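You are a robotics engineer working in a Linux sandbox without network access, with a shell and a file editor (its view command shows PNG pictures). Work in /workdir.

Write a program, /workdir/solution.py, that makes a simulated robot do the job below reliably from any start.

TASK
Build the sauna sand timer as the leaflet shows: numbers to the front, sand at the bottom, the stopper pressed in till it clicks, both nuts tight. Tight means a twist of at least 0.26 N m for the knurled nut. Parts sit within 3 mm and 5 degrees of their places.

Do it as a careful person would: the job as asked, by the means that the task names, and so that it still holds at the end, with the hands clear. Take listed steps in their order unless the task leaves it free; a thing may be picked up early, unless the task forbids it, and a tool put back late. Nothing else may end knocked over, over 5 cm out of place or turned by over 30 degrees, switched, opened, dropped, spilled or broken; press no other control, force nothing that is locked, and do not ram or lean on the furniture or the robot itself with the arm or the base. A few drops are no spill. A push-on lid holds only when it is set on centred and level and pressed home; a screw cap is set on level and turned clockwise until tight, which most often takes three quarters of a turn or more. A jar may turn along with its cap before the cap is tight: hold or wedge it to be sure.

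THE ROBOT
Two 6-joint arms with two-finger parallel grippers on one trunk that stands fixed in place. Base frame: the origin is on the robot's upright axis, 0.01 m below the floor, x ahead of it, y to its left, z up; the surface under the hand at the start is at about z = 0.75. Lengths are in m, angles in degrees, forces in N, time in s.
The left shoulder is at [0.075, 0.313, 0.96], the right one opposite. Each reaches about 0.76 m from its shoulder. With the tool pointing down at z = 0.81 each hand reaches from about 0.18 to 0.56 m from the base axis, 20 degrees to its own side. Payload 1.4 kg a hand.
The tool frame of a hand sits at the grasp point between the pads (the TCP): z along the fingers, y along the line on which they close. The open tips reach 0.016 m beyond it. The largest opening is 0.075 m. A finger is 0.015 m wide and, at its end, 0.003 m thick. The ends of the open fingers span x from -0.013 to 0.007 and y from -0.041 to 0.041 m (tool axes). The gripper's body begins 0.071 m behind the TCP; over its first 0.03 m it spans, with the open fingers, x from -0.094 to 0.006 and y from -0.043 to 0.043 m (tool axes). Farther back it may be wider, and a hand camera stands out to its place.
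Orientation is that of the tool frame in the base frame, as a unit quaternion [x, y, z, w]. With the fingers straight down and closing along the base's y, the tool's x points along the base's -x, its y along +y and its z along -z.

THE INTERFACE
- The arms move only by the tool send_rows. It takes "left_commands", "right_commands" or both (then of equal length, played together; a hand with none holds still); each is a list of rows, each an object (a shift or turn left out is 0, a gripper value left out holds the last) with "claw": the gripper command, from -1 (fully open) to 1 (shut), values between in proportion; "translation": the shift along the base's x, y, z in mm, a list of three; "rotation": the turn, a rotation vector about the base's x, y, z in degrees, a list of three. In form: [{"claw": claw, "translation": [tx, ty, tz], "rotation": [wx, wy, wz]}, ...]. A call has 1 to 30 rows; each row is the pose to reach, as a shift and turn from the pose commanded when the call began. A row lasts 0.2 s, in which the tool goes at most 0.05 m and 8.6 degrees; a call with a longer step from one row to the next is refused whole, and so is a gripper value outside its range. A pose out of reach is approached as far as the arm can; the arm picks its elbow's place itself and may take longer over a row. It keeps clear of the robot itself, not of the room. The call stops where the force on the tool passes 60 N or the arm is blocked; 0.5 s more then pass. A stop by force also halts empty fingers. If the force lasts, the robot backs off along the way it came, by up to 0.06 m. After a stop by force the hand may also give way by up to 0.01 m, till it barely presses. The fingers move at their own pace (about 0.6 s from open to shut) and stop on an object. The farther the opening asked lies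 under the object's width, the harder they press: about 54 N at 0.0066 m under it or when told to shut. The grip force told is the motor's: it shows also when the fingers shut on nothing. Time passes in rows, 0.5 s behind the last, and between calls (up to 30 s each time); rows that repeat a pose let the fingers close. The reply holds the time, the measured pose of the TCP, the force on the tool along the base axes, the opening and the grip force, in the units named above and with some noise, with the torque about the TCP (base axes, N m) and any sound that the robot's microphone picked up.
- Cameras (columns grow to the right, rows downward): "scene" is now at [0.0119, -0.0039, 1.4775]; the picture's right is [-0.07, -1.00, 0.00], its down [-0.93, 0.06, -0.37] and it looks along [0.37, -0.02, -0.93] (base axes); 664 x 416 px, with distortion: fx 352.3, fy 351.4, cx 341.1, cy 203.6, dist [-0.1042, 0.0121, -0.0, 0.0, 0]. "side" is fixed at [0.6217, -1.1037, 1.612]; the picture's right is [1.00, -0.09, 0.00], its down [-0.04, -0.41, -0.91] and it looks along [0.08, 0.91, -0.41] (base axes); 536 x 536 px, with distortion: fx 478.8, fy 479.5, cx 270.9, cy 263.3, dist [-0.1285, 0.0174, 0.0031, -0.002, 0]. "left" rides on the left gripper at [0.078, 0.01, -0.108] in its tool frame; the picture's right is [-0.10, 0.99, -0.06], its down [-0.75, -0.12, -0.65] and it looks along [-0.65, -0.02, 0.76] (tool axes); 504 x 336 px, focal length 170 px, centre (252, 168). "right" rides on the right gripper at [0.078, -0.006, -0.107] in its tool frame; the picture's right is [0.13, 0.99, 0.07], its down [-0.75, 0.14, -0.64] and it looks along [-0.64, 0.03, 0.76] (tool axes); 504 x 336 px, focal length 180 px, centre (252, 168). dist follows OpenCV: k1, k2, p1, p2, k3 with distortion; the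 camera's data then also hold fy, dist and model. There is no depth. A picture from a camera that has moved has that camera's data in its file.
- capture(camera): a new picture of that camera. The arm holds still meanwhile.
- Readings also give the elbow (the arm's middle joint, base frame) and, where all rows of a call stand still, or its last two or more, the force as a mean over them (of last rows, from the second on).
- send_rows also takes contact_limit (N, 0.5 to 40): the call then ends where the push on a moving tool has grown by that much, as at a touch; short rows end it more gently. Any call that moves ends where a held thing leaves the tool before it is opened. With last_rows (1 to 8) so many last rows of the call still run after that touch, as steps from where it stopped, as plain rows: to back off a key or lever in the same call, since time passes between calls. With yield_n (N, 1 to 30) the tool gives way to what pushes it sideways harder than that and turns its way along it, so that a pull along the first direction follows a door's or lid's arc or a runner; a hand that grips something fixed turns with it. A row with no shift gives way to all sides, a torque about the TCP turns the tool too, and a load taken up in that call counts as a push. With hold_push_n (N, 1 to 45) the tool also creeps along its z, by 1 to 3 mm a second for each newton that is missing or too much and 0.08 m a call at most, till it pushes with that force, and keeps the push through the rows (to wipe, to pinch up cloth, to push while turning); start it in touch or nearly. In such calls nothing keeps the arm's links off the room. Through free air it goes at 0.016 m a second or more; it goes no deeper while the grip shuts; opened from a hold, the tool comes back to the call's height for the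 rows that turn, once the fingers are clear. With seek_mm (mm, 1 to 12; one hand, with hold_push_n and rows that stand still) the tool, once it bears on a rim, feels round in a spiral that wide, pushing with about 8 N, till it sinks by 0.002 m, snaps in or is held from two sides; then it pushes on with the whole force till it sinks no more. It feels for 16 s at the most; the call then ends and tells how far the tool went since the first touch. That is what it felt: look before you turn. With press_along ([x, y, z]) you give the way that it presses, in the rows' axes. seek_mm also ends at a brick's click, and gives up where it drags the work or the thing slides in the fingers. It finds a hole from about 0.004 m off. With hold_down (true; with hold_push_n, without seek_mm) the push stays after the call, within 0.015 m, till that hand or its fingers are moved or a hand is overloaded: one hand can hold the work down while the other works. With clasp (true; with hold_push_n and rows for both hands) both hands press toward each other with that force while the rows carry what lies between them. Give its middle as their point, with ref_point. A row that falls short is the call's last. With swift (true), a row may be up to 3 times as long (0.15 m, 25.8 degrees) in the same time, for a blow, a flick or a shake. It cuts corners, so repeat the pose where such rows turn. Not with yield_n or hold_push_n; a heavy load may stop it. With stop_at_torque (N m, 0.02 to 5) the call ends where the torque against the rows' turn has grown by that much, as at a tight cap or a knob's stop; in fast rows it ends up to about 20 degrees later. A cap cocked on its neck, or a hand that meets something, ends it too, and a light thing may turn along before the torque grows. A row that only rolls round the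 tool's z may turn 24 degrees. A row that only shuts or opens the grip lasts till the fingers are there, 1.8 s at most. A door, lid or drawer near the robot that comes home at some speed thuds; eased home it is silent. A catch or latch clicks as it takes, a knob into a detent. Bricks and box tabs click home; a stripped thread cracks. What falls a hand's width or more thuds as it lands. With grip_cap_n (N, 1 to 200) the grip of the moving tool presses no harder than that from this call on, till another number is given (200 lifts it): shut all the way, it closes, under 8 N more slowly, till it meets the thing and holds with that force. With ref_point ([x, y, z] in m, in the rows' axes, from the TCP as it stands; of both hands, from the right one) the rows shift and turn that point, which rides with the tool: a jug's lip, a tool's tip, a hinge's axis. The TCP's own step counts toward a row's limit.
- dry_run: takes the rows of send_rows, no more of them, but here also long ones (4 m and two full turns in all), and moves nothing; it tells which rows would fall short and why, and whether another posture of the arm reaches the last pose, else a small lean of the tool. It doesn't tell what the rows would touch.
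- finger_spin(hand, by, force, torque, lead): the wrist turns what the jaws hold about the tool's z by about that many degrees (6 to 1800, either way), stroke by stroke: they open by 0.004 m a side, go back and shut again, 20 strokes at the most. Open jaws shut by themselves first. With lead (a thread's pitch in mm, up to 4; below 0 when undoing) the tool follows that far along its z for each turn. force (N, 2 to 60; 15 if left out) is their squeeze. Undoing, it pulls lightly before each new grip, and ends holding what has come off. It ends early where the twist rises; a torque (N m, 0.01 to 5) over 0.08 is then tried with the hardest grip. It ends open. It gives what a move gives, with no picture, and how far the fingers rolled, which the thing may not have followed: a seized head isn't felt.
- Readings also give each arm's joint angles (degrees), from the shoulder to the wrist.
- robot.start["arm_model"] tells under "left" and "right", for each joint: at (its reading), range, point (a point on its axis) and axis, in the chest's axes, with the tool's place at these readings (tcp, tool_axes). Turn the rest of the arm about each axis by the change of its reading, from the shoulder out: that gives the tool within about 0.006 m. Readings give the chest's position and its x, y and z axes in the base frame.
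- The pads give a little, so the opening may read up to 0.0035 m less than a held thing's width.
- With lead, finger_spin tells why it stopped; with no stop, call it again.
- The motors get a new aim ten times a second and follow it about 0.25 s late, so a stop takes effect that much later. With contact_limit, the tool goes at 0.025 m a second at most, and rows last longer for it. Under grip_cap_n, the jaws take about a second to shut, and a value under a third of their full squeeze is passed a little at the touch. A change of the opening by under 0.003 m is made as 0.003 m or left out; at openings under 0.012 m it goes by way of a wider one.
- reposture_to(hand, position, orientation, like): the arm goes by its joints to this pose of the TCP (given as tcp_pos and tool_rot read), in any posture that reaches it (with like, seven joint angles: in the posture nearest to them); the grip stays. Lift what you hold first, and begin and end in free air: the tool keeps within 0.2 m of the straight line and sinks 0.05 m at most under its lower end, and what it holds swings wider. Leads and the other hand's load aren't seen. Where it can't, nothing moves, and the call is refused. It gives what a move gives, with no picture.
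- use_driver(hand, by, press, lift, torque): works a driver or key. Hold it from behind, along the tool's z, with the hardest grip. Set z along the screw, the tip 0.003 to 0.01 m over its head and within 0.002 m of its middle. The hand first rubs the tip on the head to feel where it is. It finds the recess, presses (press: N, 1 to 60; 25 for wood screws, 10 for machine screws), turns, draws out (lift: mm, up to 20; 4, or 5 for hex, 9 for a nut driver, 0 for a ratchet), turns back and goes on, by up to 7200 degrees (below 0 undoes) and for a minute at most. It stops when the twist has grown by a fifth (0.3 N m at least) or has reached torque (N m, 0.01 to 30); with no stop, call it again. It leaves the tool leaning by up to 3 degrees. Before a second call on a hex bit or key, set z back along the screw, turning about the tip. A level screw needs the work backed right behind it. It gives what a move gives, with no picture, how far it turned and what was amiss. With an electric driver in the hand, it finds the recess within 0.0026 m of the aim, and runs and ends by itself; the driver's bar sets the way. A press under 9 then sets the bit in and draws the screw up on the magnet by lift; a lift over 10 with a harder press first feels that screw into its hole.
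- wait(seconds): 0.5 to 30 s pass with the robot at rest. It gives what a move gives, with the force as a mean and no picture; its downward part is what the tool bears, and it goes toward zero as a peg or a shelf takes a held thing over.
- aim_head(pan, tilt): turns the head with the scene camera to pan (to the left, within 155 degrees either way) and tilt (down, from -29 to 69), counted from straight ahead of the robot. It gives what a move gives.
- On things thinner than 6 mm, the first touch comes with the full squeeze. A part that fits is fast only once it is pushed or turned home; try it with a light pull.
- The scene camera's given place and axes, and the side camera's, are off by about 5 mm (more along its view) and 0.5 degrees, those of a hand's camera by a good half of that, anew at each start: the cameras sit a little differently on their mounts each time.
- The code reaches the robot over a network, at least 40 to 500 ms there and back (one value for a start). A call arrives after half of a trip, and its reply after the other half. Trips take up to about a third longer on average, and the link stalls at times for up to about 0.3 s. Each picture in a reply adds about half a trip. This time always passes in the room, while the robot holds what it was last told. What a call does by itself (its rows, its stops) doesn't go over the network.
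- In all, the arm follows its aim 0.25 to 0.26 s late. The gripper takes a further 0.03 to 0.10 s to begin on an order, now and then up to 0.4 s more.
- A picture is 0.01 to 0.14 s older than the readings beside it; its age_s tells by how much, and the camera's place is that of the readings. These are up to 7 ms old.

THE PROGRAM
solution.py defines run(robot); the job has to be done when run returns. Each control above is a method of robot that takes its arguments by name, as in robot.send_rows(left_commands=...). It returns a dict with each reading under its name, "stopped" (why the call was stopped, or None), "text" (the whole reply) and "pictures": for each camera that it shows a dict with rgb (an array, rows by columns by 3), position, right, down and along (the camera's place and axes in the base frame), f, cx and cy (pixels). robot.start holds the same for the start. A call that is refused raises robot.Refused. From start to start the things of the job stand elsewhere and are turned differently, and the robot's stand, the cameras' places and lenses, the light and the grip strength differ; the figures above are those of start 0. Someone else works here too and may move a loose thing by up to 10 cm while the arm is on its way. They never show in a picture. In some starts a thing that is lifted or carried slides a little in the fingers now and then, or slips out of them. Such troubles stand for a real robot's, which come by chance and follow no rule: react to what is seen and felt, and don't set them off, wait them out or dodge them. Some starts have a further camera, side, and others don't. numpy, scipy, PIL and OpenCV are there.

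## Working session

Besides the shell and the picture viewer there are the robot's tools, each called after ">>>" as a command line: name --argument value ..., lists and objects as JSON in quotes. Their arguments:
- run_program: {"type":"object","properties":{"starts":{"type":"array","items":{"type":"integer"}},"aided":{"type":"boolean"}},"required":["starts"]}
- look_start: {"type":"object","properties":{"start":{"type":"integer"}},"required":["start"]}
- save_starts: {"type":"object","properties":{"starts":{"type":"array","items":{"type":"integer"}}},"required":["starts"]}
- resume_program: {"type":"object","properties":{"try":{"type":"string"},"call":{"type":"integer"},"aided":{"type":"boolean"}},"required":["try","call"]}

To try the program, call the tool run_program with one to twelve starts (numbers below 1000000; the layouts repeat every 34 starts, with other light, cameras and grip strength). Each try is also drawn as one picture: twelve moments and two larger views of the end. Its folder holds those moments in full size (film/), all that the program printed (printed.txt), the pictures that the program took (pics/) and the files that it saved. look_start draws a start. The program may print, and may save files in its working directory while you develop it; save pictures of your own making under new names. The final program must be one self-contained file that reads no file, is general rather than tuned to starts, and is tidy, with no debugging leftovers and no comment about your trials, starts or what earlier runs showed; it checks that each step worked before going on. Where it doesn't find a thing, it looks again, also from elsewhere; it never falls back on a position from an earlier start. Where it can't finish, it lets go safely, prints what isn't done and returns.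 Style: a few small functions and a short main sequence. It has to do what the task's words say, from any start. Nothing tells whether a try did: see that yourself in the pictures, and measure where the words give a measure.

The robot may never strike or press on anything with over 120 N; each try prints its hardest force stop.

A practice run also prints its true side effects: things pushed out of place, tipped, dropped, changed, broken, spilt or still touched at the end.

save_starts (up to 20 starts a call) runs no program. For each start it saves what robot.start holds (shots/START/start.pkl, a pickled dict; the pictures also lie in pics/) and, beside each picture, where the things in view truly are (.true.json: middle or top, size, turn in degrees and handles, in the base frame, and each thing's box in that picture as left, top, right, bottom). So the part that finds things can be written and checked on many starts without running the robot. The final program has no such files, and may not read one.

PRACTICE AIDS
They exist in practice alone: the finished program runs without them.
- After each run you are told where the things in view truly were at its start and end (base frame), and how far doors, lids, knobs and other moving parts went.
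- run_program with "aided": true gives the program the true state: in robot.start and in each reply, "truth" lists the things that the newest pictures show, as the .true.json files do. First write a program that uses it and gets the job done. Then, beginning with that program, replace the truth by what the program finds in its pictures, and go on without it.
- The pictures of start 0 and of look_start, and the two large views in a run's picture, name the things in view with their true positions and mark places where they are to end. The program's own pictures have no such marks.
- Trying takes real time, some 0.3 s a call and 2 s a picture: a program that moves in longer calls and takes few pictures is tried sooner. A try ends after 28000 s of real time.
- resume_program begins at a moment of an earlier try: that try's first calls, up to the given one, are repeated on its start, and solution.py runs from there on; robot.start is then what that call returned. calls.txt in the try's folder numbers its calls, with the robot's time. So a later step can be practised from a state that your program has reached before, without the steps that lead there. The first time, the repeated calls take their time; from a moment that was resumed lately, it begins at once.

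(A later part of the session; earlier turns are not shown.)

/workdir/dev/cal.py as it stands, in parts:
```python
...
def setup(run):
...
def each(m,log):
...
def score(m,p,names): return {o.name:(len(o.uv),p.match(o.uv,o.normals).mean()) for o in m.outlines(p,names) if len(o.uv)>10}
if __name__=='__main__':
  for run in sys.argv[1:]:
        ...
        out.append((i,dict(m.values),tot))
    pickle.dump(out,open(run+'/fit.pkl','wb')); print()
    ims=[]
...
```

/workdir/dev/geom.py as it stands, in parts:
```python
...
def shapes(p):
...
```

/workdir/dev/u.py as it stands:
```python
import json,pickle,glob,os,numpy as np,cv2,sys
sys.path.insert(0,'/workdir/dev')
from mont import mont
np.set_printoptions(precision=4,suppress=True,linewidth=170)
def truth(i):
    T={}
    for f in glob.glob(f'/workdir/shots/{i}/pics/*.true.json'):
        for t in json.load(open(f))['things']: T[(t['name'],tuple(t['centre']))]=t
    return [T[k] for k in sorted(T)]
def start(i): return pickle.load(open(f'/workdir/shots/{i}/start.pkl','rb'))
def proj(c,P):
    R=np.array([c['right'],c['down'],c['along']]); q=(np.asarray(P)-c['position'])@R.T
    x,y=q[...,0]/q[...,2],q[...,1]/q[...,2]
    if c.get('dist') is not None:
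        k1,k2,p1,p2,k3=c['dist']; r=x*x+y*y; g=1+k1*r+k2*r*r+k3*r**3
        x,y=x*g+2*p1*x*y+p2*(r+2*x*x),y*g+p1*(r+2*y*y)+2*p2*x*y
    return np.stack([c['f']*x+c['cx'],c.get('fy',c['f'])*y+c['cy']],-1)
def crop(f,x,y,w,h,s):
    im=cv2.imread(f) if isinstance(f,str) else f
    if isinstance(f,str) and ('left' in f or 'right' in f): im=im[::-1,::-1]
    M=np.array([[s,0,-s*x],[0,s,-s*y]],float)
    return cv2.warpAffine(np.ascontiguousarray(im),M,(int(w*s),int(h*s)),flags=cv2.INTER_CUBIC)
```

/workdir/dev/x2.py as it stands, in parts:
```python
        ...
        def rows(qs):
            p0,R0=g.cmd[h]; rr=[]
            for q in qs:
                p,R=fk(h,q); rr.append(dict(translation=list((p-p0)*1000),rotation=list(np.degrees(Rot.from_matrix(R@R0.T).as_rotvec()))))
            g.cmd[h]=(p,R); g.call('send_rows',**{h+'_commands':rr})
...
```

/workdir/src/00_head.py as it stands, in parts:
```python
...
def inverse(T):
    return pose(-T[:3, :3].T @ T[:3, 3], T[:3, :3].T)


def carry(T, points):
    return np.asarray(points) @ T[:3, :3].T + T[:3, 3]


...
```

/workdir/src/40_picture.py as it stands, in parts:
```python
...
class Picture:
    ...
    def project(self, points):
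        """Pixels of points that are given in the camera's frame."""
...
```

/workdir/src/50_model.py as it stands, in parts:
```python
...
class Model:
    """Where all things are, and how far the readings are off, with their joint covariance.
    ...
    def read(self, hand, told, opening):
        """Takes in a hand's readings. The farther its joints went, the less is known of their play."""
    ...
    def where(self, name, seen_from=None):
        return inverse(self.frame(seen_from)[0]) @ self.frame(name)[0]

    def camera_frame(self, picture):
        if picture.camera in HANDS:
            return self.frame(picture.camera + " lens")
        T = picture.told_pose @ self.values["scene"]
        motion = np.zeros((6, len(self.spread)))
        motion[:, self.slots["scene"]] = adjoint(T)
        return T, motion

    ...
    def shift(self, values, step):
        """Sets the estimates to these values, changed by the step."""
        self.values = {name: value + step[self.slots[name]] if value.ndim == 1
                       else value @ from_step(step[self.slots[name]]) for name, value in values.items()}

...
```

View /workdir/pics/a.png

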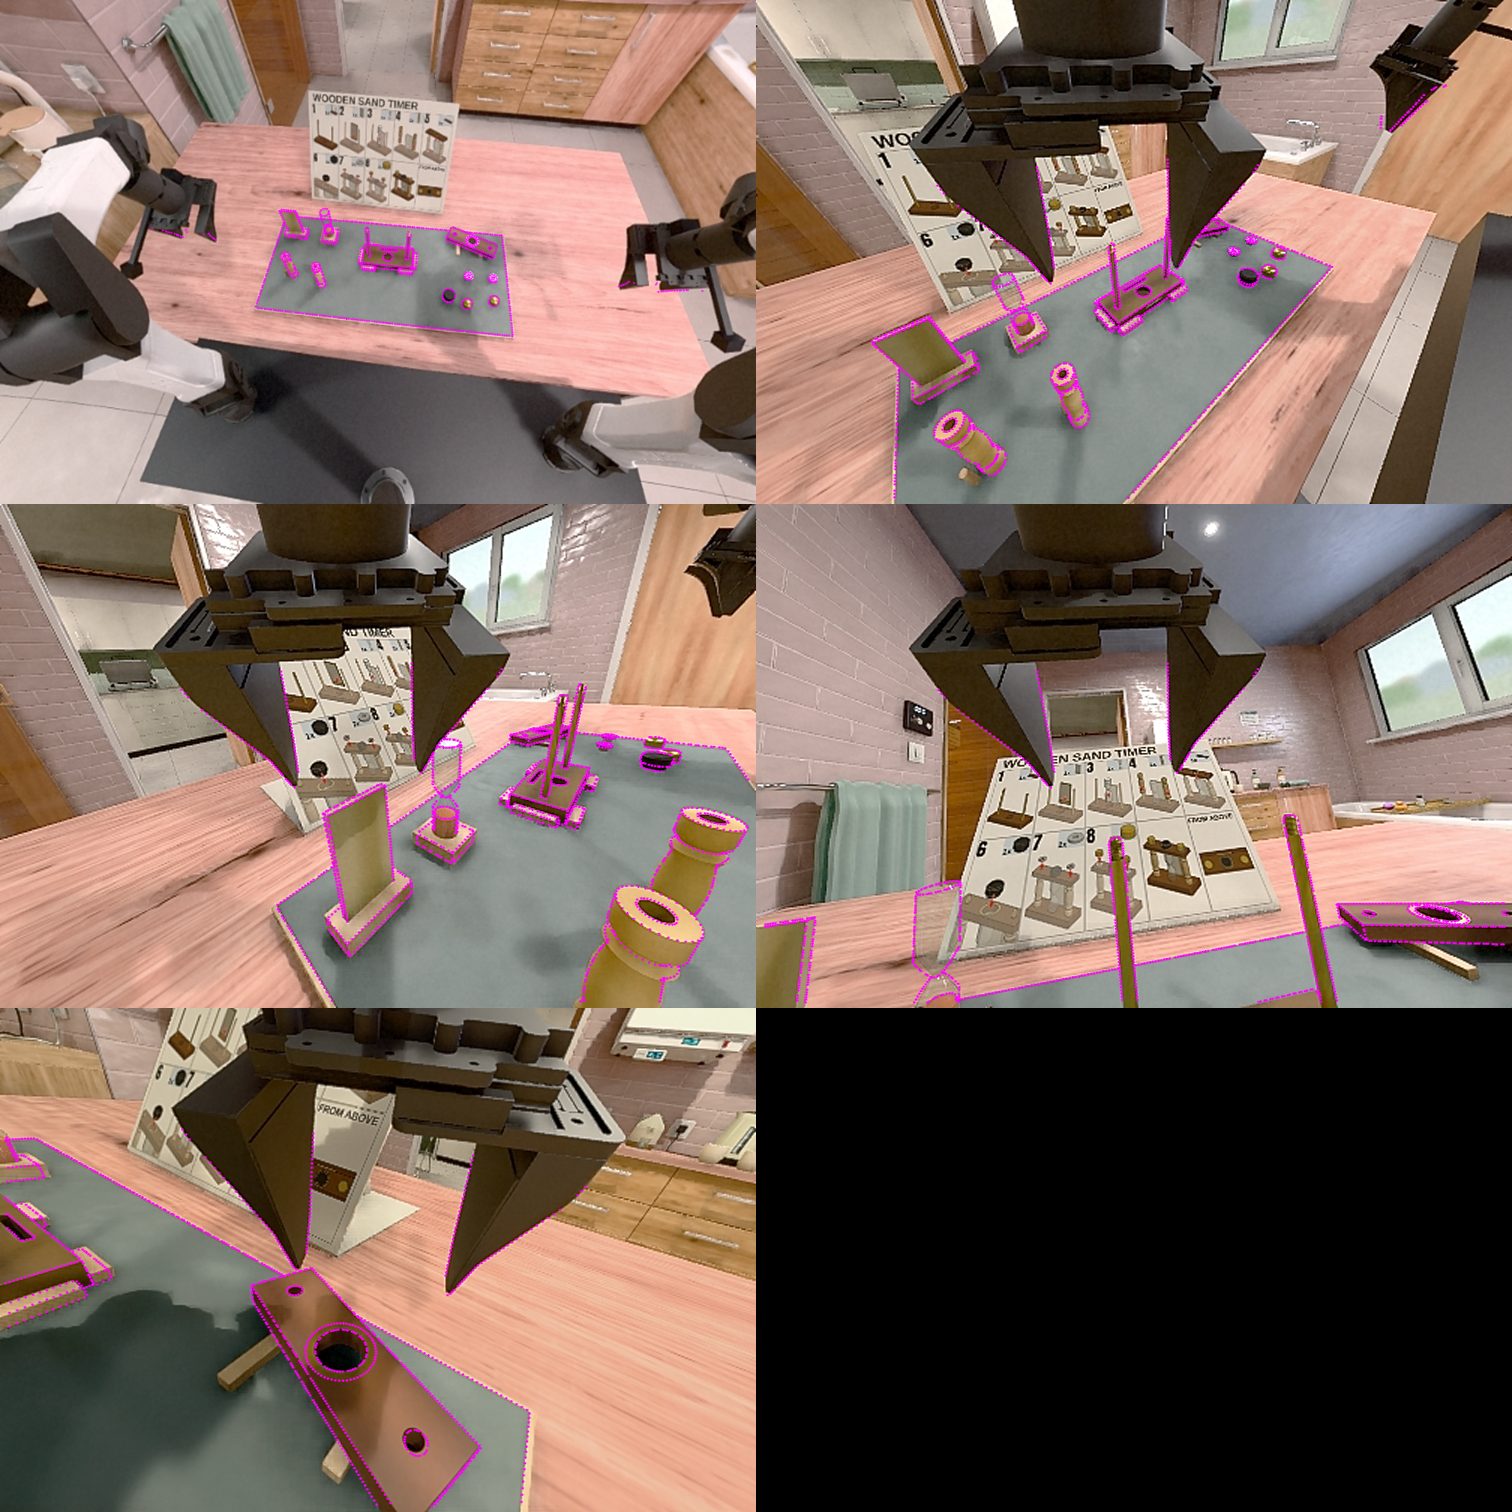

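```bash
cd /workdir; export OMP_NUM_THREADS=1 OPENBLAS_NUM_THREADS=1; cat > dev/cal2.py <<'E'
exec(open('/workdir/dev/cal.py').read().split("if __name__")[0])
from scipy.spatial import cKDTree
keys=list(PAR)
if os.path.exists('dev/par.json'): PAR.update(json.load(open('dev/par.json')))
old=Model.pixels
def pixels(s,p,o,d):
    D=DER[o.name][o.index] if o.name in KIT else None
    if D is None: return old(s,p,o,d)
    o=o._replace(points=o.points+D@s.values['geo']); uv,rows=old(s,p,o,d)
    C=inverse(s.camera_frame(p)[0])@s.where(o.name)
    sl=np.column_stack([((p.project(carry(C,(o.points+a*1e-6)*s.size))-uv)*d).sum(1)*1e6 for a in np.eye(3)])
    rows[:,s.slots['geo']]=np.einsum('ni,nij->nj',sl,D); return uv,rows
Model.pixels=pixels
for it in range(int(sys.argv[1])):
  res=[]
  for k in keys: PAR[k]+=np.random.uniform(-1e-2,1e-2)
  KIT.update(shapes(PAR)); SHAPES.update(KIT); DER={n:np.zeros((len(s.points),3,len(keys))) for n,s in KIT.items()}
  for j,k in enumerate(keys):
    S=shapes({**PAR,k:PAR[k]+1e-4})
    for n in KIT:
        d=(S[n].points[cKDTree(S[n].points).query(KIT[n].points)[1]]-KIT[n].points)/1e-4; d[abs(d).max(1)>.003]=0; DER[n][...,j]=d
  for run in sys.argv[2:]:
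    m,log=setup(run); m.put('geo',np.zeros(len(keys)),np.full(len(keys),1.)); out=[]; prev=pickle.load(open(run+'/fit.pkl','rb'))
    for n,v in prev[-1][1].items():
        if n in m.values and n!='geo' and n not in KIT and n!='size': m.values[n]=v
    for (i,p),pv in zip(each(m,log),prev):
        h=p.camera; fing=[n for n in FINGERS if n.startswith(h)]; step=np.zeros(len(m.spread))
        if h!='scene': m.put(h+' play',np.zeros(6),JOINT_PLAY*2); step[m.slots[h+' play']]=pv[1][h+' play']+pv[1][h+' zeros']-m.values[h+' zeros']
        names=list(KIT)
        if 16<=i: m.fit(p,names+fing,step=step)
        else: m.shift(m.values,step)
        s=score(m,p,names); tot=sum(a*b for a,b in s.values())/sum(a for a,b in s.values())
        out.append((i,dict(m.values),tot))
    pickle.dump(out,open(run+'/fit.pkl','wb')); res.append((m.values['geo'],np.diag(m.spread)[m.slots['geo']])); print(np.mean([o[2] for o in out[6:]]),m.size,m.values['base'][:3,3]/m.size*1000)
  res=np.array(res); d=(res[:,0]/res[:,1]).sum(0)/(1/res[:,1]).sum(0)
  txt=' '.join(f"{k}={PAR[k]+d[j]:.2f}({res[0,0,j]-res[-1,0,j]:+.1f})" for j,k in enumerate(keys))
  for j,k in enumerate(keys): PAR[k]+=d[j]
print(txt); json.dump(PAR,open('dev/par.json','w'))
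E
time python3 dev/cal2.py 4 runs/008_start29 runs/008_start26
```

```text
0.6605216330578376 0.9319819225596319 [ 0.0346 33.4194 -0.    ]
0.698279685926817 0.9292149243385198 [-0.0319 33.2891  0.    ]
0.7227127002439575 0.9321785797608326 [ 0.0298 33.3876 -0.    ]
0.7609762510361764 0.9294036813743477 [-0.0435 33.2887  0.    ]
0.722623397821738 0.9322090806710082 [ 0.0283 33.3855  0.    ]
0.761967289836632 0.9294297154670299 [-0.0533 33.2968 -0.    ]
0.7220037675115449 0.9322447764061996 [ 0.0261 33.378   0.    ]
0.7617564309933467 0.9294528428317765 [-0.0567 33.2915 -0.    ]
mat_l=711.34(+0.3) mat_w=311.21(-0.4) jig_y=33.50(+0.2) cl_h=8.68(-0.0) ce_x=81.71(-0.0) ce_t=11.82(+0.4) ce_l=45.86(+0.1) ce_y=33.58(+0.3) cs_x=55.01(+0.0) cs_l=39.85(+0.2) cs_t=11.82(+0.1) cs_y=37.60(-0.0) gh=50.08(+0.2) gh_h=15.88(-0.1) gh_x=-190.00(-0.2) gh_y=90.50(+0.2) sh_l=69.90(+0.2) sh_w=30.07(+0.1) sh_h=15.65(-0.0) sh_x=-299.88(-0.3) sh_y=90.52(+0.1) base_h=19.83(-0.1) rod_x=56.01(+0.0) rod_y=-2.92(+0.2) rod_r=3.95(-0.1) seat_r=13.52(-0.2) slot_l=50.77(+0.0) slot_w=5.94(-0.1) slot_y=20.20(+0.2) tip_r=3.10(+0.0) tip_h=2.64(+0.0) bar_hole=4.61(-0.3) bar_r=13.86(-0.5) bar_ring=19.20(+0.2) bar_x=55.94(+0.1) w_hole=12.10(+0.1) sp_hole=4.33(-0.2) sand_r=12.31(+0.0) sand_h=36.31(+0.1) st_r=12.40(-0.2) st_h=3.53(+0.5) st_top=13.82(+0.1) st_sh=19.80(+0.1) nut_sh=13.01(+0.1) nut_r2=11.43(-0.1) nut_h2=15.43(+0.1) nut_top=5.50(-0.1) sp_a=11.82(-0.1) sp_r1=8.15(-0.1) sp_b=16.16(-0.3) sp_r2=10.44(-0.0) sp_c=20.96(-0.1) sp_r3=8.66(-0.0) sp_d=27.32(-0.1) sp_r4=10.41(+0.0) sp_r5=10.51(+0.0) gl_a=40.22(-0.0) gl_r=6.72(+0.0) gl_n=2.93(+0.1)
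real	1m13.740s
user	1m10.403s
sys	0m0.265s
```

```bash
cd /workdir && ls -la . src dev runs && cat src/00_head.py src/10_arm.py src/20_shape.py
```

```text
.:
total 44
drwxr-xr-x  8 agent agent 4096 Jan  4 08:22 .
drwxr-xr-x 22 root  root  4096 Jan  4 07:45 ..
drwxr-xr-x  2 agent agent 4096 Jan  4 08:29 dev
drwxr-xr-x  2 agent agent 4096 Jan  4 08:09 pics
drwxr-xr-x 11 agent agent 4096 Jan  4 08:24 runs
drwxr-xr-x 38 agent agent 4096 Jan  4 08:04 shots
-rw-r--r--  1 agent agent 3864 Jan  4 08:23 solution.py
drwxr-xr-x  2 agent agent 4096 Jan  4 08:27 src
drwxr-xr-x  3 agent agent 4096 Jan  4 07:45 start0
-rw-r--r--  1 agent agent  683 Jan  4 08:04 summ.py
-rw-r--r--  1 agent agent  588 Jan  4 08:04 summ2.py

dev:
total 76
drwxr-xr-x 2 agent agent 4096 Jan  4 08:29 .
drwxr-xr-x 8 agent agent 4096 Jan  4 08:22 ..
-rw-r--r-- 1 agent agent 4916 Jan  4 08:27 cal.py
-rw-r--r-- 1 agent agent 2346 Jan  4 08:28 cal2.py
-rw-r--r-- 1 agent agent 2063 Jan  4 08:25 fing.py
-rw-r--r-- 1 agent agent 3897 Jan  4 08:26 fing2.py
-rw-r--r-- 1 agent agent 3387 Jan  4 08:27 geom.py
-rw-r--r-- 1 agent agent 1384 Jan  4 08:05 kin.py
-rw-r--r-- 1 agent agent  794 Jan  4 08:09 mont.py
-rw-r--r-- 1 agent agent 1673 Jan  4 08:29 par.json
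-rw-r--r-- 1 agent agent 2622 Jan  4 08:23 pnp.py
-rw-r--r-- 1 agent agent 3786 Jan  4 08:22 sfm.py
-rw-r--r-- 1 agent agent 1124 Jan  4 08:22 u.py
-rw-r--r-- 1 agent agent 1536 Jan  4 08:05 x1.py
-rw-r--r-- 1 agent agent 1364 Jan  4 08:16 x2.py
-rw-r--r-- 1 agent agent 2689 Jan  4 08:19 x3.py
-rw-r--r-- 1 agent agent  996 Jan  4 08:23 x4.py
-rw-r--r-- 1 agent agent 2868 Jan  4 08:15 xlib.py

runs:
total 44
drwxr-xr-x 11 agent agent 4096 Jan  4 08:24 .
drwxr-xr-x  8 agent agent 4096 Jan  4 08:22 ..
drwxr-xr-x  3 agent agent 4096 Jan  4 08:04 003_start34
drwxr-xr-x  4 agent agent 4096 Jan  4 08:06 004_start34
drwxr-xr-x  4 agent agent 4096 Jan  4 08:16 005_start34
drwxr-xr-x  4 agent agent 4096 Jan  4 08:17 006_start34
drwxr-xr-x  4 agent agent 4096 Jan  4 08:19 007_start26
drwxr-xr-x  4 agent agent 4096 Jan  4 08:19 007_start29
drwxr-xr-x  4 agent agent 4096 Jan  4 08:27 008_start26
drwxr-xr-x  4 agent agent 4096 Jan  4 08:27 008_start29
drwxr-xr-x  4 agent agent 4096 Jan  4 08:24 009_start26

src:
total 36
drwxr-xr-x 2 agent agent  4096 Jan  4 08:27 .
drwxr-xr-x 8 agent agent  4096 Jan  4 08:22 ..
-rw-r--r-- 1 agent agent  2190 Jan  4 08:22 00_head.py
-rw-r--r-- 1 agent agent  2110 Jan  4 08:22 10_arm.py
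-rw-r--r-- 1 agent agent  3700 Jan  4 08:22 20_shape.py
-rw-r--r-- 1 agent agent  4047 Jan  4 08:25 40_picture.py
-rw-r--r-- 1 agent agent 10133 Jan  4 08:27 50_model.py
"""Builds the sauna sand timer: scale, glass, spindles, crossbar, stopper, washers, nuts.

The arms' readings are some degrees off, so the program keeps a model of the kit and of
these errors, and fits it to the edges in every picture. Each part is looked at before it
is taken, in the hand above its place, and again after it is let go.
"""
import itertools
from collections import namedtuple

import cv2
import numpy as np
from scipy.spatial import ConvexHull
from scipy.spatial.transform import Rotation

MM = 1e-3
DEG = np.pi / 180
UP = np.array([0.0, 0.0, 1.0])
HANDS = ("left", "right")
SIDE = {"left": 1, "right": -1}
OTHER = {"left": "right", "right": "left"}


class Trouble(Exception):
    """A step did not work out."""


# ---------------------------------------------------------------- poses

def unit(v):
    return v / np.maximum(np.linalg.norm(v, axis=-1, keepdims=True), 1e-12)


def pose(at=(0, 0, 0), axes=None):
    T = np.eye(4)
    T[:3, 3] = at
    if axes is not None:
        T[:3, :3] = axes
    return T


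def turn(axis, angle):
    """The pose that turns about the x (0), y (1) or z (2) axis."""
    T = np.eye(4)
    i, j = (axis + 1) % 3, (axis + 2) % 3
    T[i, i] = T[j, j] = np.cos(angle)
    T[j, i] = np.sin(angle)
    T[i, j] = -T[j, i]
    return T


def inverse(T):
    return pose(-T[:3, :3].T @ T[:3, 3], T[:3, :3].T)


def carry(T, points):
    return np.asarray(points) @ T[:3, :3].T + T[:3, 3]


def lifted(T, height):
    return pose(UP * height) @ T


def from_step(step):
    return pose(step[:3], Rotation.from_rotvec(step[3:]).as_matrix())


def turn_between(A, B):
    """The rotation vector, in the outer frame, that takes A's axes to B's."""
    return Rotation.from_matrix(B[:3, :3] @ A[:3, :3].T).as_rotvec()


def between(A, B, share):
    axes = Rotation.from_rotvec(turn_between(A, B) * share).as_matrix() @ A[:3, :3]
    return pose(A[:3, 3] + share * (B[:3, 3] - A[:3, 3]), axes)


def heading(T):
    return np.arctan2(T[1, 0], T[0, 0])


def tool_pose(at, yaw, pitch):
    """A tool that points along the yaw and `pitch` below level, its fingers side by side."""
    return pose(at) @ turn(2, yaw) @ turn(1, np.pi / 2 + pitch)


# ---------------------------------------------------------------- the arms' geometry

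JOINT_LOW = np.array([-148, -88, 2, -88, 2, -118]) * DEG
JOINT_HIGH = np.array([173, 118, 175, 88, 178, 118]) * DEG
SHOULDER_OUT, UPPER_ARM, FOREARM, ELBOW_RISE, WRIST = 0.02, 0.264, 0.245, 0.06, 0.074
WRIST_TO_TCP = np.array([0.044, 0.0, 0.1663])
FULL_OPENING = 0.075


def arm_root(hand):
    return np.array([0.06, 0.3 * SIDE[hand], 0.96])


def arm_frames(hand, q):
    """The tool's pose, and each joint's point and axis."""
    s = SIDE[hand]
    links = ((arm_root(hand), 2, -s, 0), ((SHOULDER_OUT, 0, 0), 1, 1, 0),
             ((0, 0, UPPER_ARM), 1, 1, np.pi / 2), ((FOREARM, 0, ELBOW_RISE), 1, 1, 0),
             ((WRIST, 0, 0), 2, s, np.pi / 2), ((0, 0, 0), 0, -s, 0))
    T, points, axes = np.eye(4), [], []
    for angle, (offset, axis, sign, zero) in zip(q, links):
        T = T @ pose(offset) @ turn(axis, sign * (angle - zero))
        points.append(T[:3, 3])
        axes.append(sign * T[:3, axis])
    return T @ turn(1, np.pi / 2) @ pose(WRIST_TO_TCP), np.array(points), np.array(axes)


def joint_angles(hand, T):
    """The joint angles for a tool pose, and how much of the arm's length is left over."""
    s, z = SIDE[hand], T[:3, 2]
    wrist = carry(T, -WRIST_TO_TCP) - arm_root(hand)
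    swing = np.arctan2(wrist[1], wrist[0])
    ahead, beside = turn(2, swing)[:3, :2].T
    pitch = np.arctan2(-z[2], z @ ahead)
    lean = np.arcsin(np.clip(z @ beside, -1, 1))
    out = wrist @ ahead - SHOULDER_OUT - WRIST * np.cos(pitch)
    rise = wrist[2] + WRIST * np.sin(pitch)
    a, b, d = UPPER_ARM, np.hypot(FOREARM, ELBOW_RISE), np.hypot(out, rise)
    shoulder = np.arctan2(out, rise) - np.arccos(min(1, (a * a + d * d - b * b) / (2 * a * d)))
    elbow = np.arccos(min(1, (d * d - a * a - b * b) / (2 * a * b))) + np.arctan2(ELBOW_RISE, FOREARM)
    y = (turn(2, swing) @ turn(1, pitch) @ turn(2, lean))[:3, :3].T @ T[:3, 1]
    q = [-s * swing, shoulder, elbow, pitch - shoulder - elbow + np.pi / 2,
         np.pi / 2 + s * lean, -s * np.arctan2(y[2], y[1])]
    return np.array(q), a + b - d


# ---------------------------------------------------------------- shapes

class Shape:
    """A rigid thing as points on its edges and as convex solids. Sizes are given in mm."""

    def __init__(self, spacing=2.0):
        self.spacing = spacing
        self.points, self.runs, self.faces = np.zeros((0, 3)), np.zeros((0, 3)), np.zeros((0, 2, 3))
        self.sharp = np.zeros(0, bool)
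        self.solids = []

    def edges(self, starts, ends, faces, sharp=True, spacing=None):
        starts, ends = np.asarray(starts, float), np.asarray(ends, float)
        lengths = np.linalg.norm(ends - starts, axis=1)
        counts = np.maximum(1, np.round(lengths / (spacing or self.spacing))).astype(int)
        edge = np.repeat(np.arange(len(starts)), counts)
        runs = (ends - starts)[edge] / counts[edge, None]
        steps = np.concatenate([np.arange(n) + 0.5 for n in counts])
        self.points = np.vstack([self.points, (starts[edge] + runs * steps[:, None]) * MM])
        self.runs = np.vstack([self.runs, runs * MM])
        self.faces = np.vstack([self.faces, np.broadcast_to(faces, (len(starts), 2, 3))[edge]])
        self.sharp = np.append(self.sharp, np.full(len(edge), sharp))
        return self

    def solid(self, corners):
        hull = ConvexHull(np.asarray(corners) * MM)
        self.solids.append((hull.points[hull.vertices], np.unique(hull.equations.round(6), axis=0)))
        return self

    def hull(self, corners, sharp=True, spacing=None):
        hull = ConvexHull(corners)
        ends, faces = [], []
        for i, neighbours in enumerate(hull.neighbors):
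            for corner, j in enumerate(neighbours):
                pair = hull.equations[[i, j], :3]
                if i < j and pair[0] @ pair[1] < 0.99999:
                    ends.append(hull.points[np.delete(hull.simplices[i], corner)])
                    faces.append(pair)
        ends = np.array(ends)
        return self.edges(ends[:, 0], ends[:, 1], faces, sharp, spacing).solid(corners)

    def box(self, length, width, low, high, at=(0, 0), spacing=None):
        return self.hull(np.vstack([oblong(length, width, z, at) for z in (low, high)]), True, spacing)

    def outline(self, corners, spacing=None):
        """The rim of a hole or patch on a face that looks up."""
        return self.edges(corners, np.roll(corners, -1, 0), [UP, UP], True, spacing)

    def turned(self, profile, at=(0, 0), sides=32, opaque=True):
        """A body of revolution from (radius, height) pairs, foot first."""
        rings = [circle(r, z, at, sides) for r, z in profile]
        outward = unit(circle(1, 0, sides=sides) + np.roll(circle(1, 0, sides=sides), -1, 0))
        slopes = unit(np.diff([(0, profile[0][1]), *profile, (0, profile[-1][1])], axis=0))
        normals = [outward * dz - UP * dr for dr, dz in slopes]
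        for i, ring in enumerate(rings):
            self.edges(ring, np.roll(ring, -1, 0), np.stack(normals[i:i + 2], 1),
                       slopes[i] @ slopes[i + 1] < 0.5)
        for low, high, normal in zip(rings, rings[1:], normals[1:]):
            if high[0, 2] > low[0, 2]:
                self.edges(low, high, np.stack([np.roll(normal, 1, 0), normal], 1), False)
                if opaque:
                    self.solid(np.vstack([low[::2], high[::2]]))
        return self


def circle(radius, z, at=(0, 0), sides=32):
    a = np.arange(sides) * 2 * np.pi / sides
    return np.column_stack([at[0] + radius * np.cos(a), at[1] + radius * np.sin(a), np.full(sides, z)])


def oblong(length, width, z, at=(0, 0)):
    return np.array([(at[0] + i * length / 2, at[1] + j * width / 2, z)
                     for i, j in ((-1, -1), (1, -1), (1, 1), (-1, 1))])
```

```bash
cd /workdir && cat src/40_picture.py src/50_model.py
```

```text
# ---------------------------------------------------------------- pictures

def sample(image, uv):
    """The image's values at any array of pixel positions."""
    flat = uv.reshape(-1, 2).astype(np.float32)
    grid = np.resize(flat, (len(flat) // 1024 + 1, 1024, 2))
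    values = cv2.remap(image, grid, None, cv2.INTER_LINEAR, borderMode=cv2.BORDER_REPLICATE)
    return values.reshape(-1, *image.shape[2:])[:len(flat)].reshape(uv.shape[:-1] + image.shape[2:])


class Picture:
    """One picture with its lens, and its edges."""

    def __init__(self, camera, shot):
        self.camera = camera
        self.rgb = shot["rgb"].astype(np.float32)
        self.size = np.array(self.rgb.shape[1::-1])
        axes = Rotation.from_matrix(np.column_stack([shot["right"], shot["down"], shot["along"]]))
        self.told_pose = pose(shot["position"], axes.as_matrix())
        self.focal = np.array([shot["f"], shot.get("fy", shot["f"])])
        self.centre = np.array([shot["cx"], shot["cy"]]) - 0.5
        self.distortion = shot.get("dist")
        self.smooth = cv2.GaussianBlur(self.rgb, (0, 0), 0.6)
        self.grain = self.edge_directions()

    def edge_directions(self):
        """Per pixel, the doubled angle of the edge as a vector that is 1 long at a clear edge."""
        light = cv2.GaussianBlur(self.rgb.mean(2), (0, 0), 2)[..., None] + 40
        gx, gy = (cv2.Scharr(self.smooth, -1, *d) / 32 / light for d in ((1, 0), (0, 1)))
        xx, yy, xy = (gx * gx).sum(2), (gy * gy).sum(2), (gx * gy).sum(2)
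        grain = np.dstack([xx - yy, 2 * xy]) / (xx + yy + 0.05 ** 2)[..., None]
        grain[[0, -1]] = grain[:, [0, -1]] = 0
        return grain

    def project(self, points):
        """Pixels of points that are given in the camera's frame."""
        flat = points[..., :2] / np.maximum(points[..., 2:], 1e-3)
        if self.distortion is not None:
            k1, k2, p1, p2, k3 = self.distortion
            x, y = flat[..., :1], flat[..., 1:]
            r = x * x + y * y
            flat = (flat * (1 + k1 * r + k2 * r ** 2 + k3 * r ** 3 + 2 * p1 * y + 2 * p2 * x)
                    + r * [p2, p1])
        return flat * self.focal + self.centre

    def rays(self, uv):
        flat = (np.asarray(uv, float).reshape(-1, 2) - self.centre) / self.focal
        if self.distortion is not None:
            flat = cv2.undistortPoints(flat[:, None], np.eye(3), np.array(self.distortion, float))[:, 0]
        return np.column_stack([flat, np.ones(len(flat))])

    def shows(self, uv, margin=3):
        return ((uv > margin) & (uv < self.size - 1 - margin)).all(-1)

    def match(self, uv, normals, grain=None):
        """How well the picture's edges at these pixels run across the normals, from -1 to 1."""
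        found = sample(self.grain if grain is None else grain, uv)
        x, y = normals[..., 0], normals[..., 1]
        return found[..., 0] * (x * x - y * y) + found[..., 1] * 2 * x * y

    def edges_across(self, uv, normals, reach, count=4):
        """The clearest edges along each normal: their offsets in pixels, and their strengths."""
        steps = np.arange(-reach - 1, reach + 1.1, 0.5)
        lines = uv[:, None] + steps[:, None] * normals[:, None]
        along = (normals[:, ::-1] * [1, -1])[:, None]
        colours = sum(sample(self.smooth, lines + shift * along) for shift in (-0.8, 0, 0.8)) / 3
        slope = np.linalg.norm(colours[:, 2:] - colours[:, :-2], axis=2)
        before, peak, after = slope[:, :-2], slope[:, 1:-1], slope[:, 2:]
        offsets = steps[2:-2] + 0.25 * (after - before) / np.maximum(2 * peak - before - after, 1e-6)
        contrast = peak / (colours[:, 2:-2].mean(2) + 40)
        strengths = (np.clip(self.match(lines[:, 2:-2], normals[:, None]), 0, 1) ** 2
                     * contrast / (contrast + 0.1) * ((peak > before) & (peak >= after)))
        best = np.argsort(-strengths, axis=1)[:, :count]
        return (np.clip(np.take_along_axis(offsets, best, 1), -2 * reach, 2 * reach),
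                np.take_along_axis(strengths, best, 1))


# ---------------------------------------------------------------- the model of the scene

Outline = namedtuple("Outline", "name index points uv normals outward")


def adjoint(T):
    """Takes a small shift and turn in a frame's own axes to the same motion in the outer frame."""
    A = np.zeros((6, 6))
    A[:3, :3] = A[3:, 3:] = T[:3, :3]
    A[:3, 3:] = np.cross(T[:3, 3], T[:3, :3].T).T
    return A


def blocked(eye, points, planes):
    """Which of the lines of sight from the eye to the points pass through a convex solid."""
    start = planes[:, :3] @ eye + planes[:, 3] + 0.5 * MM
    change = (points - eye) @ planes[:, :3].T
    crossing = -start / np.where(np.abs(change) < 1e-12, 1e-12, change)
    enter = np.where(change < 0, crossing, 0).max(1)
    leave = np.where(change < 0, 1, crossing).min(1)
    return np.maximum(enter, 0) < np.minimum(leave, 1)


class Model:
    """Where all things are, and how far the readings are off, with their joint covariance.

    Every thing has a pose in the frame of its parent: the board, the base, or a hand.
    """

    def __init__(self):
        self.slots, self.values, self.parents = {}, {}, {}
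        self.spread = np.zeros((0, 0))
        self.told, self.joints, self.opening = {}, {}, {}
        self.put("size", np.array([0.96]), [0.04])
        self.put("scene", np.eye(4), doubt(5, 5, 0.5, 0.5) * [1, 1, 1.5, 1, 1, 1])
        for hand in HANDS:
            self.put(hand + " zeros", np.zeros(6), JOINT_ZERO_DOUBT)
            self.put(hand + " sag", JOINT_SAG.copy(), JOINT_SAG_DOUBT)
            self.put(hand + " play", np.zeros(6), JOINT_PLAY)

    @property
    def size(self):
        return self.values["size"][0]

    def put(self, name, value, doubts, parent=None):
        """Sets an estimate afresh."""
        if name not in self.slots:
            self.slots[name] = slice(len(self.spread), len(self.spread) + len(doubts))
            self.spread = np.pad(self.spread, (0, len(doubts)))
        slot = self.slots[name]
        self.spread[slot] = self.spread[:, slot] = 0
        self.values[name], self.parents[name] = value, parent
        self.loosen(name, doubts)

    def loosen(self, name, doubts):
        slot = self.slots[name]
        self.spread[slot, slot] += np.diag(np.square(doubts))

    def read(self, hand, told, opening):
        """Takes in a hand's readings. The farther its joints went, the less is known of their play."""
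        joints = joint_angles(hand, told)[0]
        kept = np.exp(-np.abs(joints - self.joints.get(hand, joints)) / PLAY_MEMORY)
        slot = self.slots[hand + " play"]
        self.values[hand + " play"] = self.values[hand + " play"] * kept
        self.spread[slot] *= kept[:, None]
        self.spread[:, slot] *= kept
        self.loosen(hand + " play", JOINT_PLAY * np.sqrt(1 - kept ** 2))
        self.told[hand], self.joints[hand], self.opening[hand] = told, joints, opening

    def joint_errors(self, hand, joints):
        return (self.values[hand + " zeros"] + self.values[hand + " play"]
                + sag_pattern(hand, joints) @ self.values[hand + " sag"])

    def frame(self, name):
        """A thing's pose in the robot's frame, and how each estimate would move it."""
        motion = np.zeros((6, len(self.spread)))
        if name is None:
            return np.eye(4), motion
        if name in HANDS:
            joints = self.joints[name]
            T, points, axes = arm_frames(name, joints + self.joint_errors(name, joints))
            screws = np.vstack([np.cross(points, axes).T, axes.T])
            motion[:, self.slots[name + " zeros"]] = motion[:, self.slots[name + " play"]] = screws
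            motion[:, self.slots[name + " sag"]] = screws @ sag_pattern(name, joints)
            return T, motion
        if name in FINGERS:
            hand, side = FINGERS[name]
            T, motion = self.frame(hand)
            return T @ pose((0, side * self.opening[hand] / 2, 0)), motion
        T, motion = self.frame(self.parents[name])
        T = T @ self.values[name]
        motion[:, self.slots[name]] = adjoint(T)
        return T, motion

    def where(self, name, seen_from=None):
        return inverse(self.frame(seen_from)[0]) @ self.frame(name)[0]

    def camera_frame(self, picture):
        if picture.camera in HANDS:
            return self.frame(picture.camera + " lens")
        T = picture.told_pose @ self.values["scene"]
        motion = np.zeros((6, len(self.spread)))
        motion[:, self.slots["scene"]] = adjoint(T)
        return T, motion

    def scale_of(self, name):
        return self.size if name in KIT else 1.0

    def things(self):
        return [name for name in SHAPES if name in self.values or name not in KIT]

    def hidden(self, eye, points, ignore=()):
        """Which points cannot be seen from the eye."""
        hidden = np.zeros(len(points), bool)
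        for name in set(self.things()) - set(ignore):
            T, scale = inverse(self.where(name)), self.scale_of(name)
            local_eye, local = carry(T, eye) / scale, carry(T, points) / scale
            for _, planes in SHAPES[name].solids:
                hidden |= blocked(local_eye, local, planes)
        return hidden

    def outline(self, picture, name, T, spacing=2.0):
        """The edges that a thing shows when it stands at T in the camera's frame."""
        shape, scale = SHAPES[name], self.scale_of(name)
        points = shape.points * scale
        facing = np.einsum("nij,nj->ni", shape.faces, inverse(T)[:3, 3] - points) > 0
        rim = facing[:, 0] != facing[:, 1]
        index = np.flatnonzero(rim | shape.sharp & facing[:, 0])
        seen = carry(T, points[index])
        uv = picture.project(seen)
        runs = (picture.project(carry(T, points[index] + shape.runs[index] * scale / 100)) - uv) * 100
        lengths = np.linalg.norm(runs, axis=1) * (picture.shows(uv) & (seen[:, 2] > 0.02))
        spacing = max(spacing, lengths.sum() / 500)
        chosen = np.diff(np.cumsum(lengths) // spacing, prepend=0) > 0
        index, uv, normals = index[chosen], uv[chosen], unit(runs[chosen])[:, ::-1] * [1, -1]
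        beyond = picture.project(carry(T, points[index] + shape.faces[index].sum(1) * 0.1 * MM)) - uv
        outward = np.sign((beyond * normals).sum(1)) * rim[index]
        return Outline(name, index, shape.points[index], uv, normals, outward)

    def outlines(self, picture, names):
        """The visible edges of these things as they are thought to stand."""
        camera = self.camera_frame(picture)[0]
        poses = [self.where(name) for name in names]
        found = [self.outline(picture, name, inverse(camera) @ T) for name, T in zip(names, poses)]
        points = [carry(T, o.points * self.scale_of(o.name)) for o, T in zip(found, poses)]
        hidden = self.hidden(camera[:3, 3], np.vstack(points))
        hidden = np.split(hidden, np.cumsum([len(p) for p in points])[:-1])
        return [Outline(o.name, *(part[~h] for part in o[1:])) for o, h in zip(found, hidden)]

    def pixels(self, picture, outline, directions):
        """Where an outline's points show now, and how each estimate moves them along the directions."""
        (camera, camera_motion), (T, motion) = self.camera_frame(picture), self.frame(outline.name)
        points = carry(T, outline.points * self.scale_of(outline.name))
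        seen = carry(inverse(camera), points)
        uv = picture.project(seen)
        slopes = np.column_stack([((picture.project(seen + axis * 1e-6) - uv) * directions).sum(1) * 1e6
                                  for axis in camera[:3, :3]])
        rows = np.hstack([slopes, np.cross(points, slopes)]) @ (motion - camera_motion)
        if outline.name in KIT:
            rows[:, self.slots["size"]] = (slopes @ T[:3, :3] * outline.points).sum(1, keepdims=True)
        return uv, rows

    def shift(self, values, step):
        """Sets the estimates to these values, changed by the step."""
        self.values = {name: value + step[self.slots[name]] if value.ndim == 1
                       else value @ from_step(step[self.slots[name]]) for name, value in values.items()}

    def evidence(self, picture, outline, edges, blur):
        """The normal equations that pull an outline onto the picture's edges near it."""
        offsets, strengths = edges
        uv, rows = self.pixels(picture, outline, outline.normals)
        misses = offsets - ((uv - outline.uv) * outline.normals).sum(1, keepdims=True)
        pulls = strengths * np.exp(-0.5 * (misses / blur) ** 2)
        miss = (pulls * misses).sum(1) / (pulls.sum(1) + 1e-9)
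        weights = pulls.sum(1) / (pulls.sum(1) + 0.15) / max(blur / 2, EDGE_NOISE) ** 2
        # Blur and light shift and swell a whole outline a little, which says nothing of its place.
        loose = np.column_stack([outline.normals * 0.15, outline.outward * 0.3])
        both = np.column_stack([rows, miss])
        cross = (loose.T * weights) @ both
        sums = (both.T * weights) @ both - cross.T @ np.linalg.solve(
            np.eye(3) + (loose.T * weights) @ loose, cross)
        return sums[:-1, :-1], sums[:-1, -1]

    def fit(self, picture, names, blurs=(2.0, 1.4, 1.0, 0.8, 0.7), step=None, finder=None):
        """Brings the estimates in line with the edges that these things show in the picture."""
        before, count = dict(self.values), len(self.spread)
        step = np.zeros(count) if step is None else step
        self.shift(before, step)
        outlines = [o for o in self.outlines(picture, names) if len(o.uv) > 5]
        if not outlines:
            return
        edges = [(finder or picture.edges_across)(o.uv, o.normals, 2.5 * blurs[0] + 1) for o in outlines]
        for blur in np.repeat(blurs, 2):
            parts = [self.evidence(picture, o, e, blur) for o, e in zip(outlines, edges)]
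            stiffness, pull = sum(p[0] for p in parts), sum(p[1] for p in parts)
            spread = np.linalg.solve(np.eye(count) + self.spread @ stiffness, self.spread)
            step = spread @ (pull + stiffness @ step)
            self.shift(before, step)
        self.spread = (spread + spread.T) / 2
```

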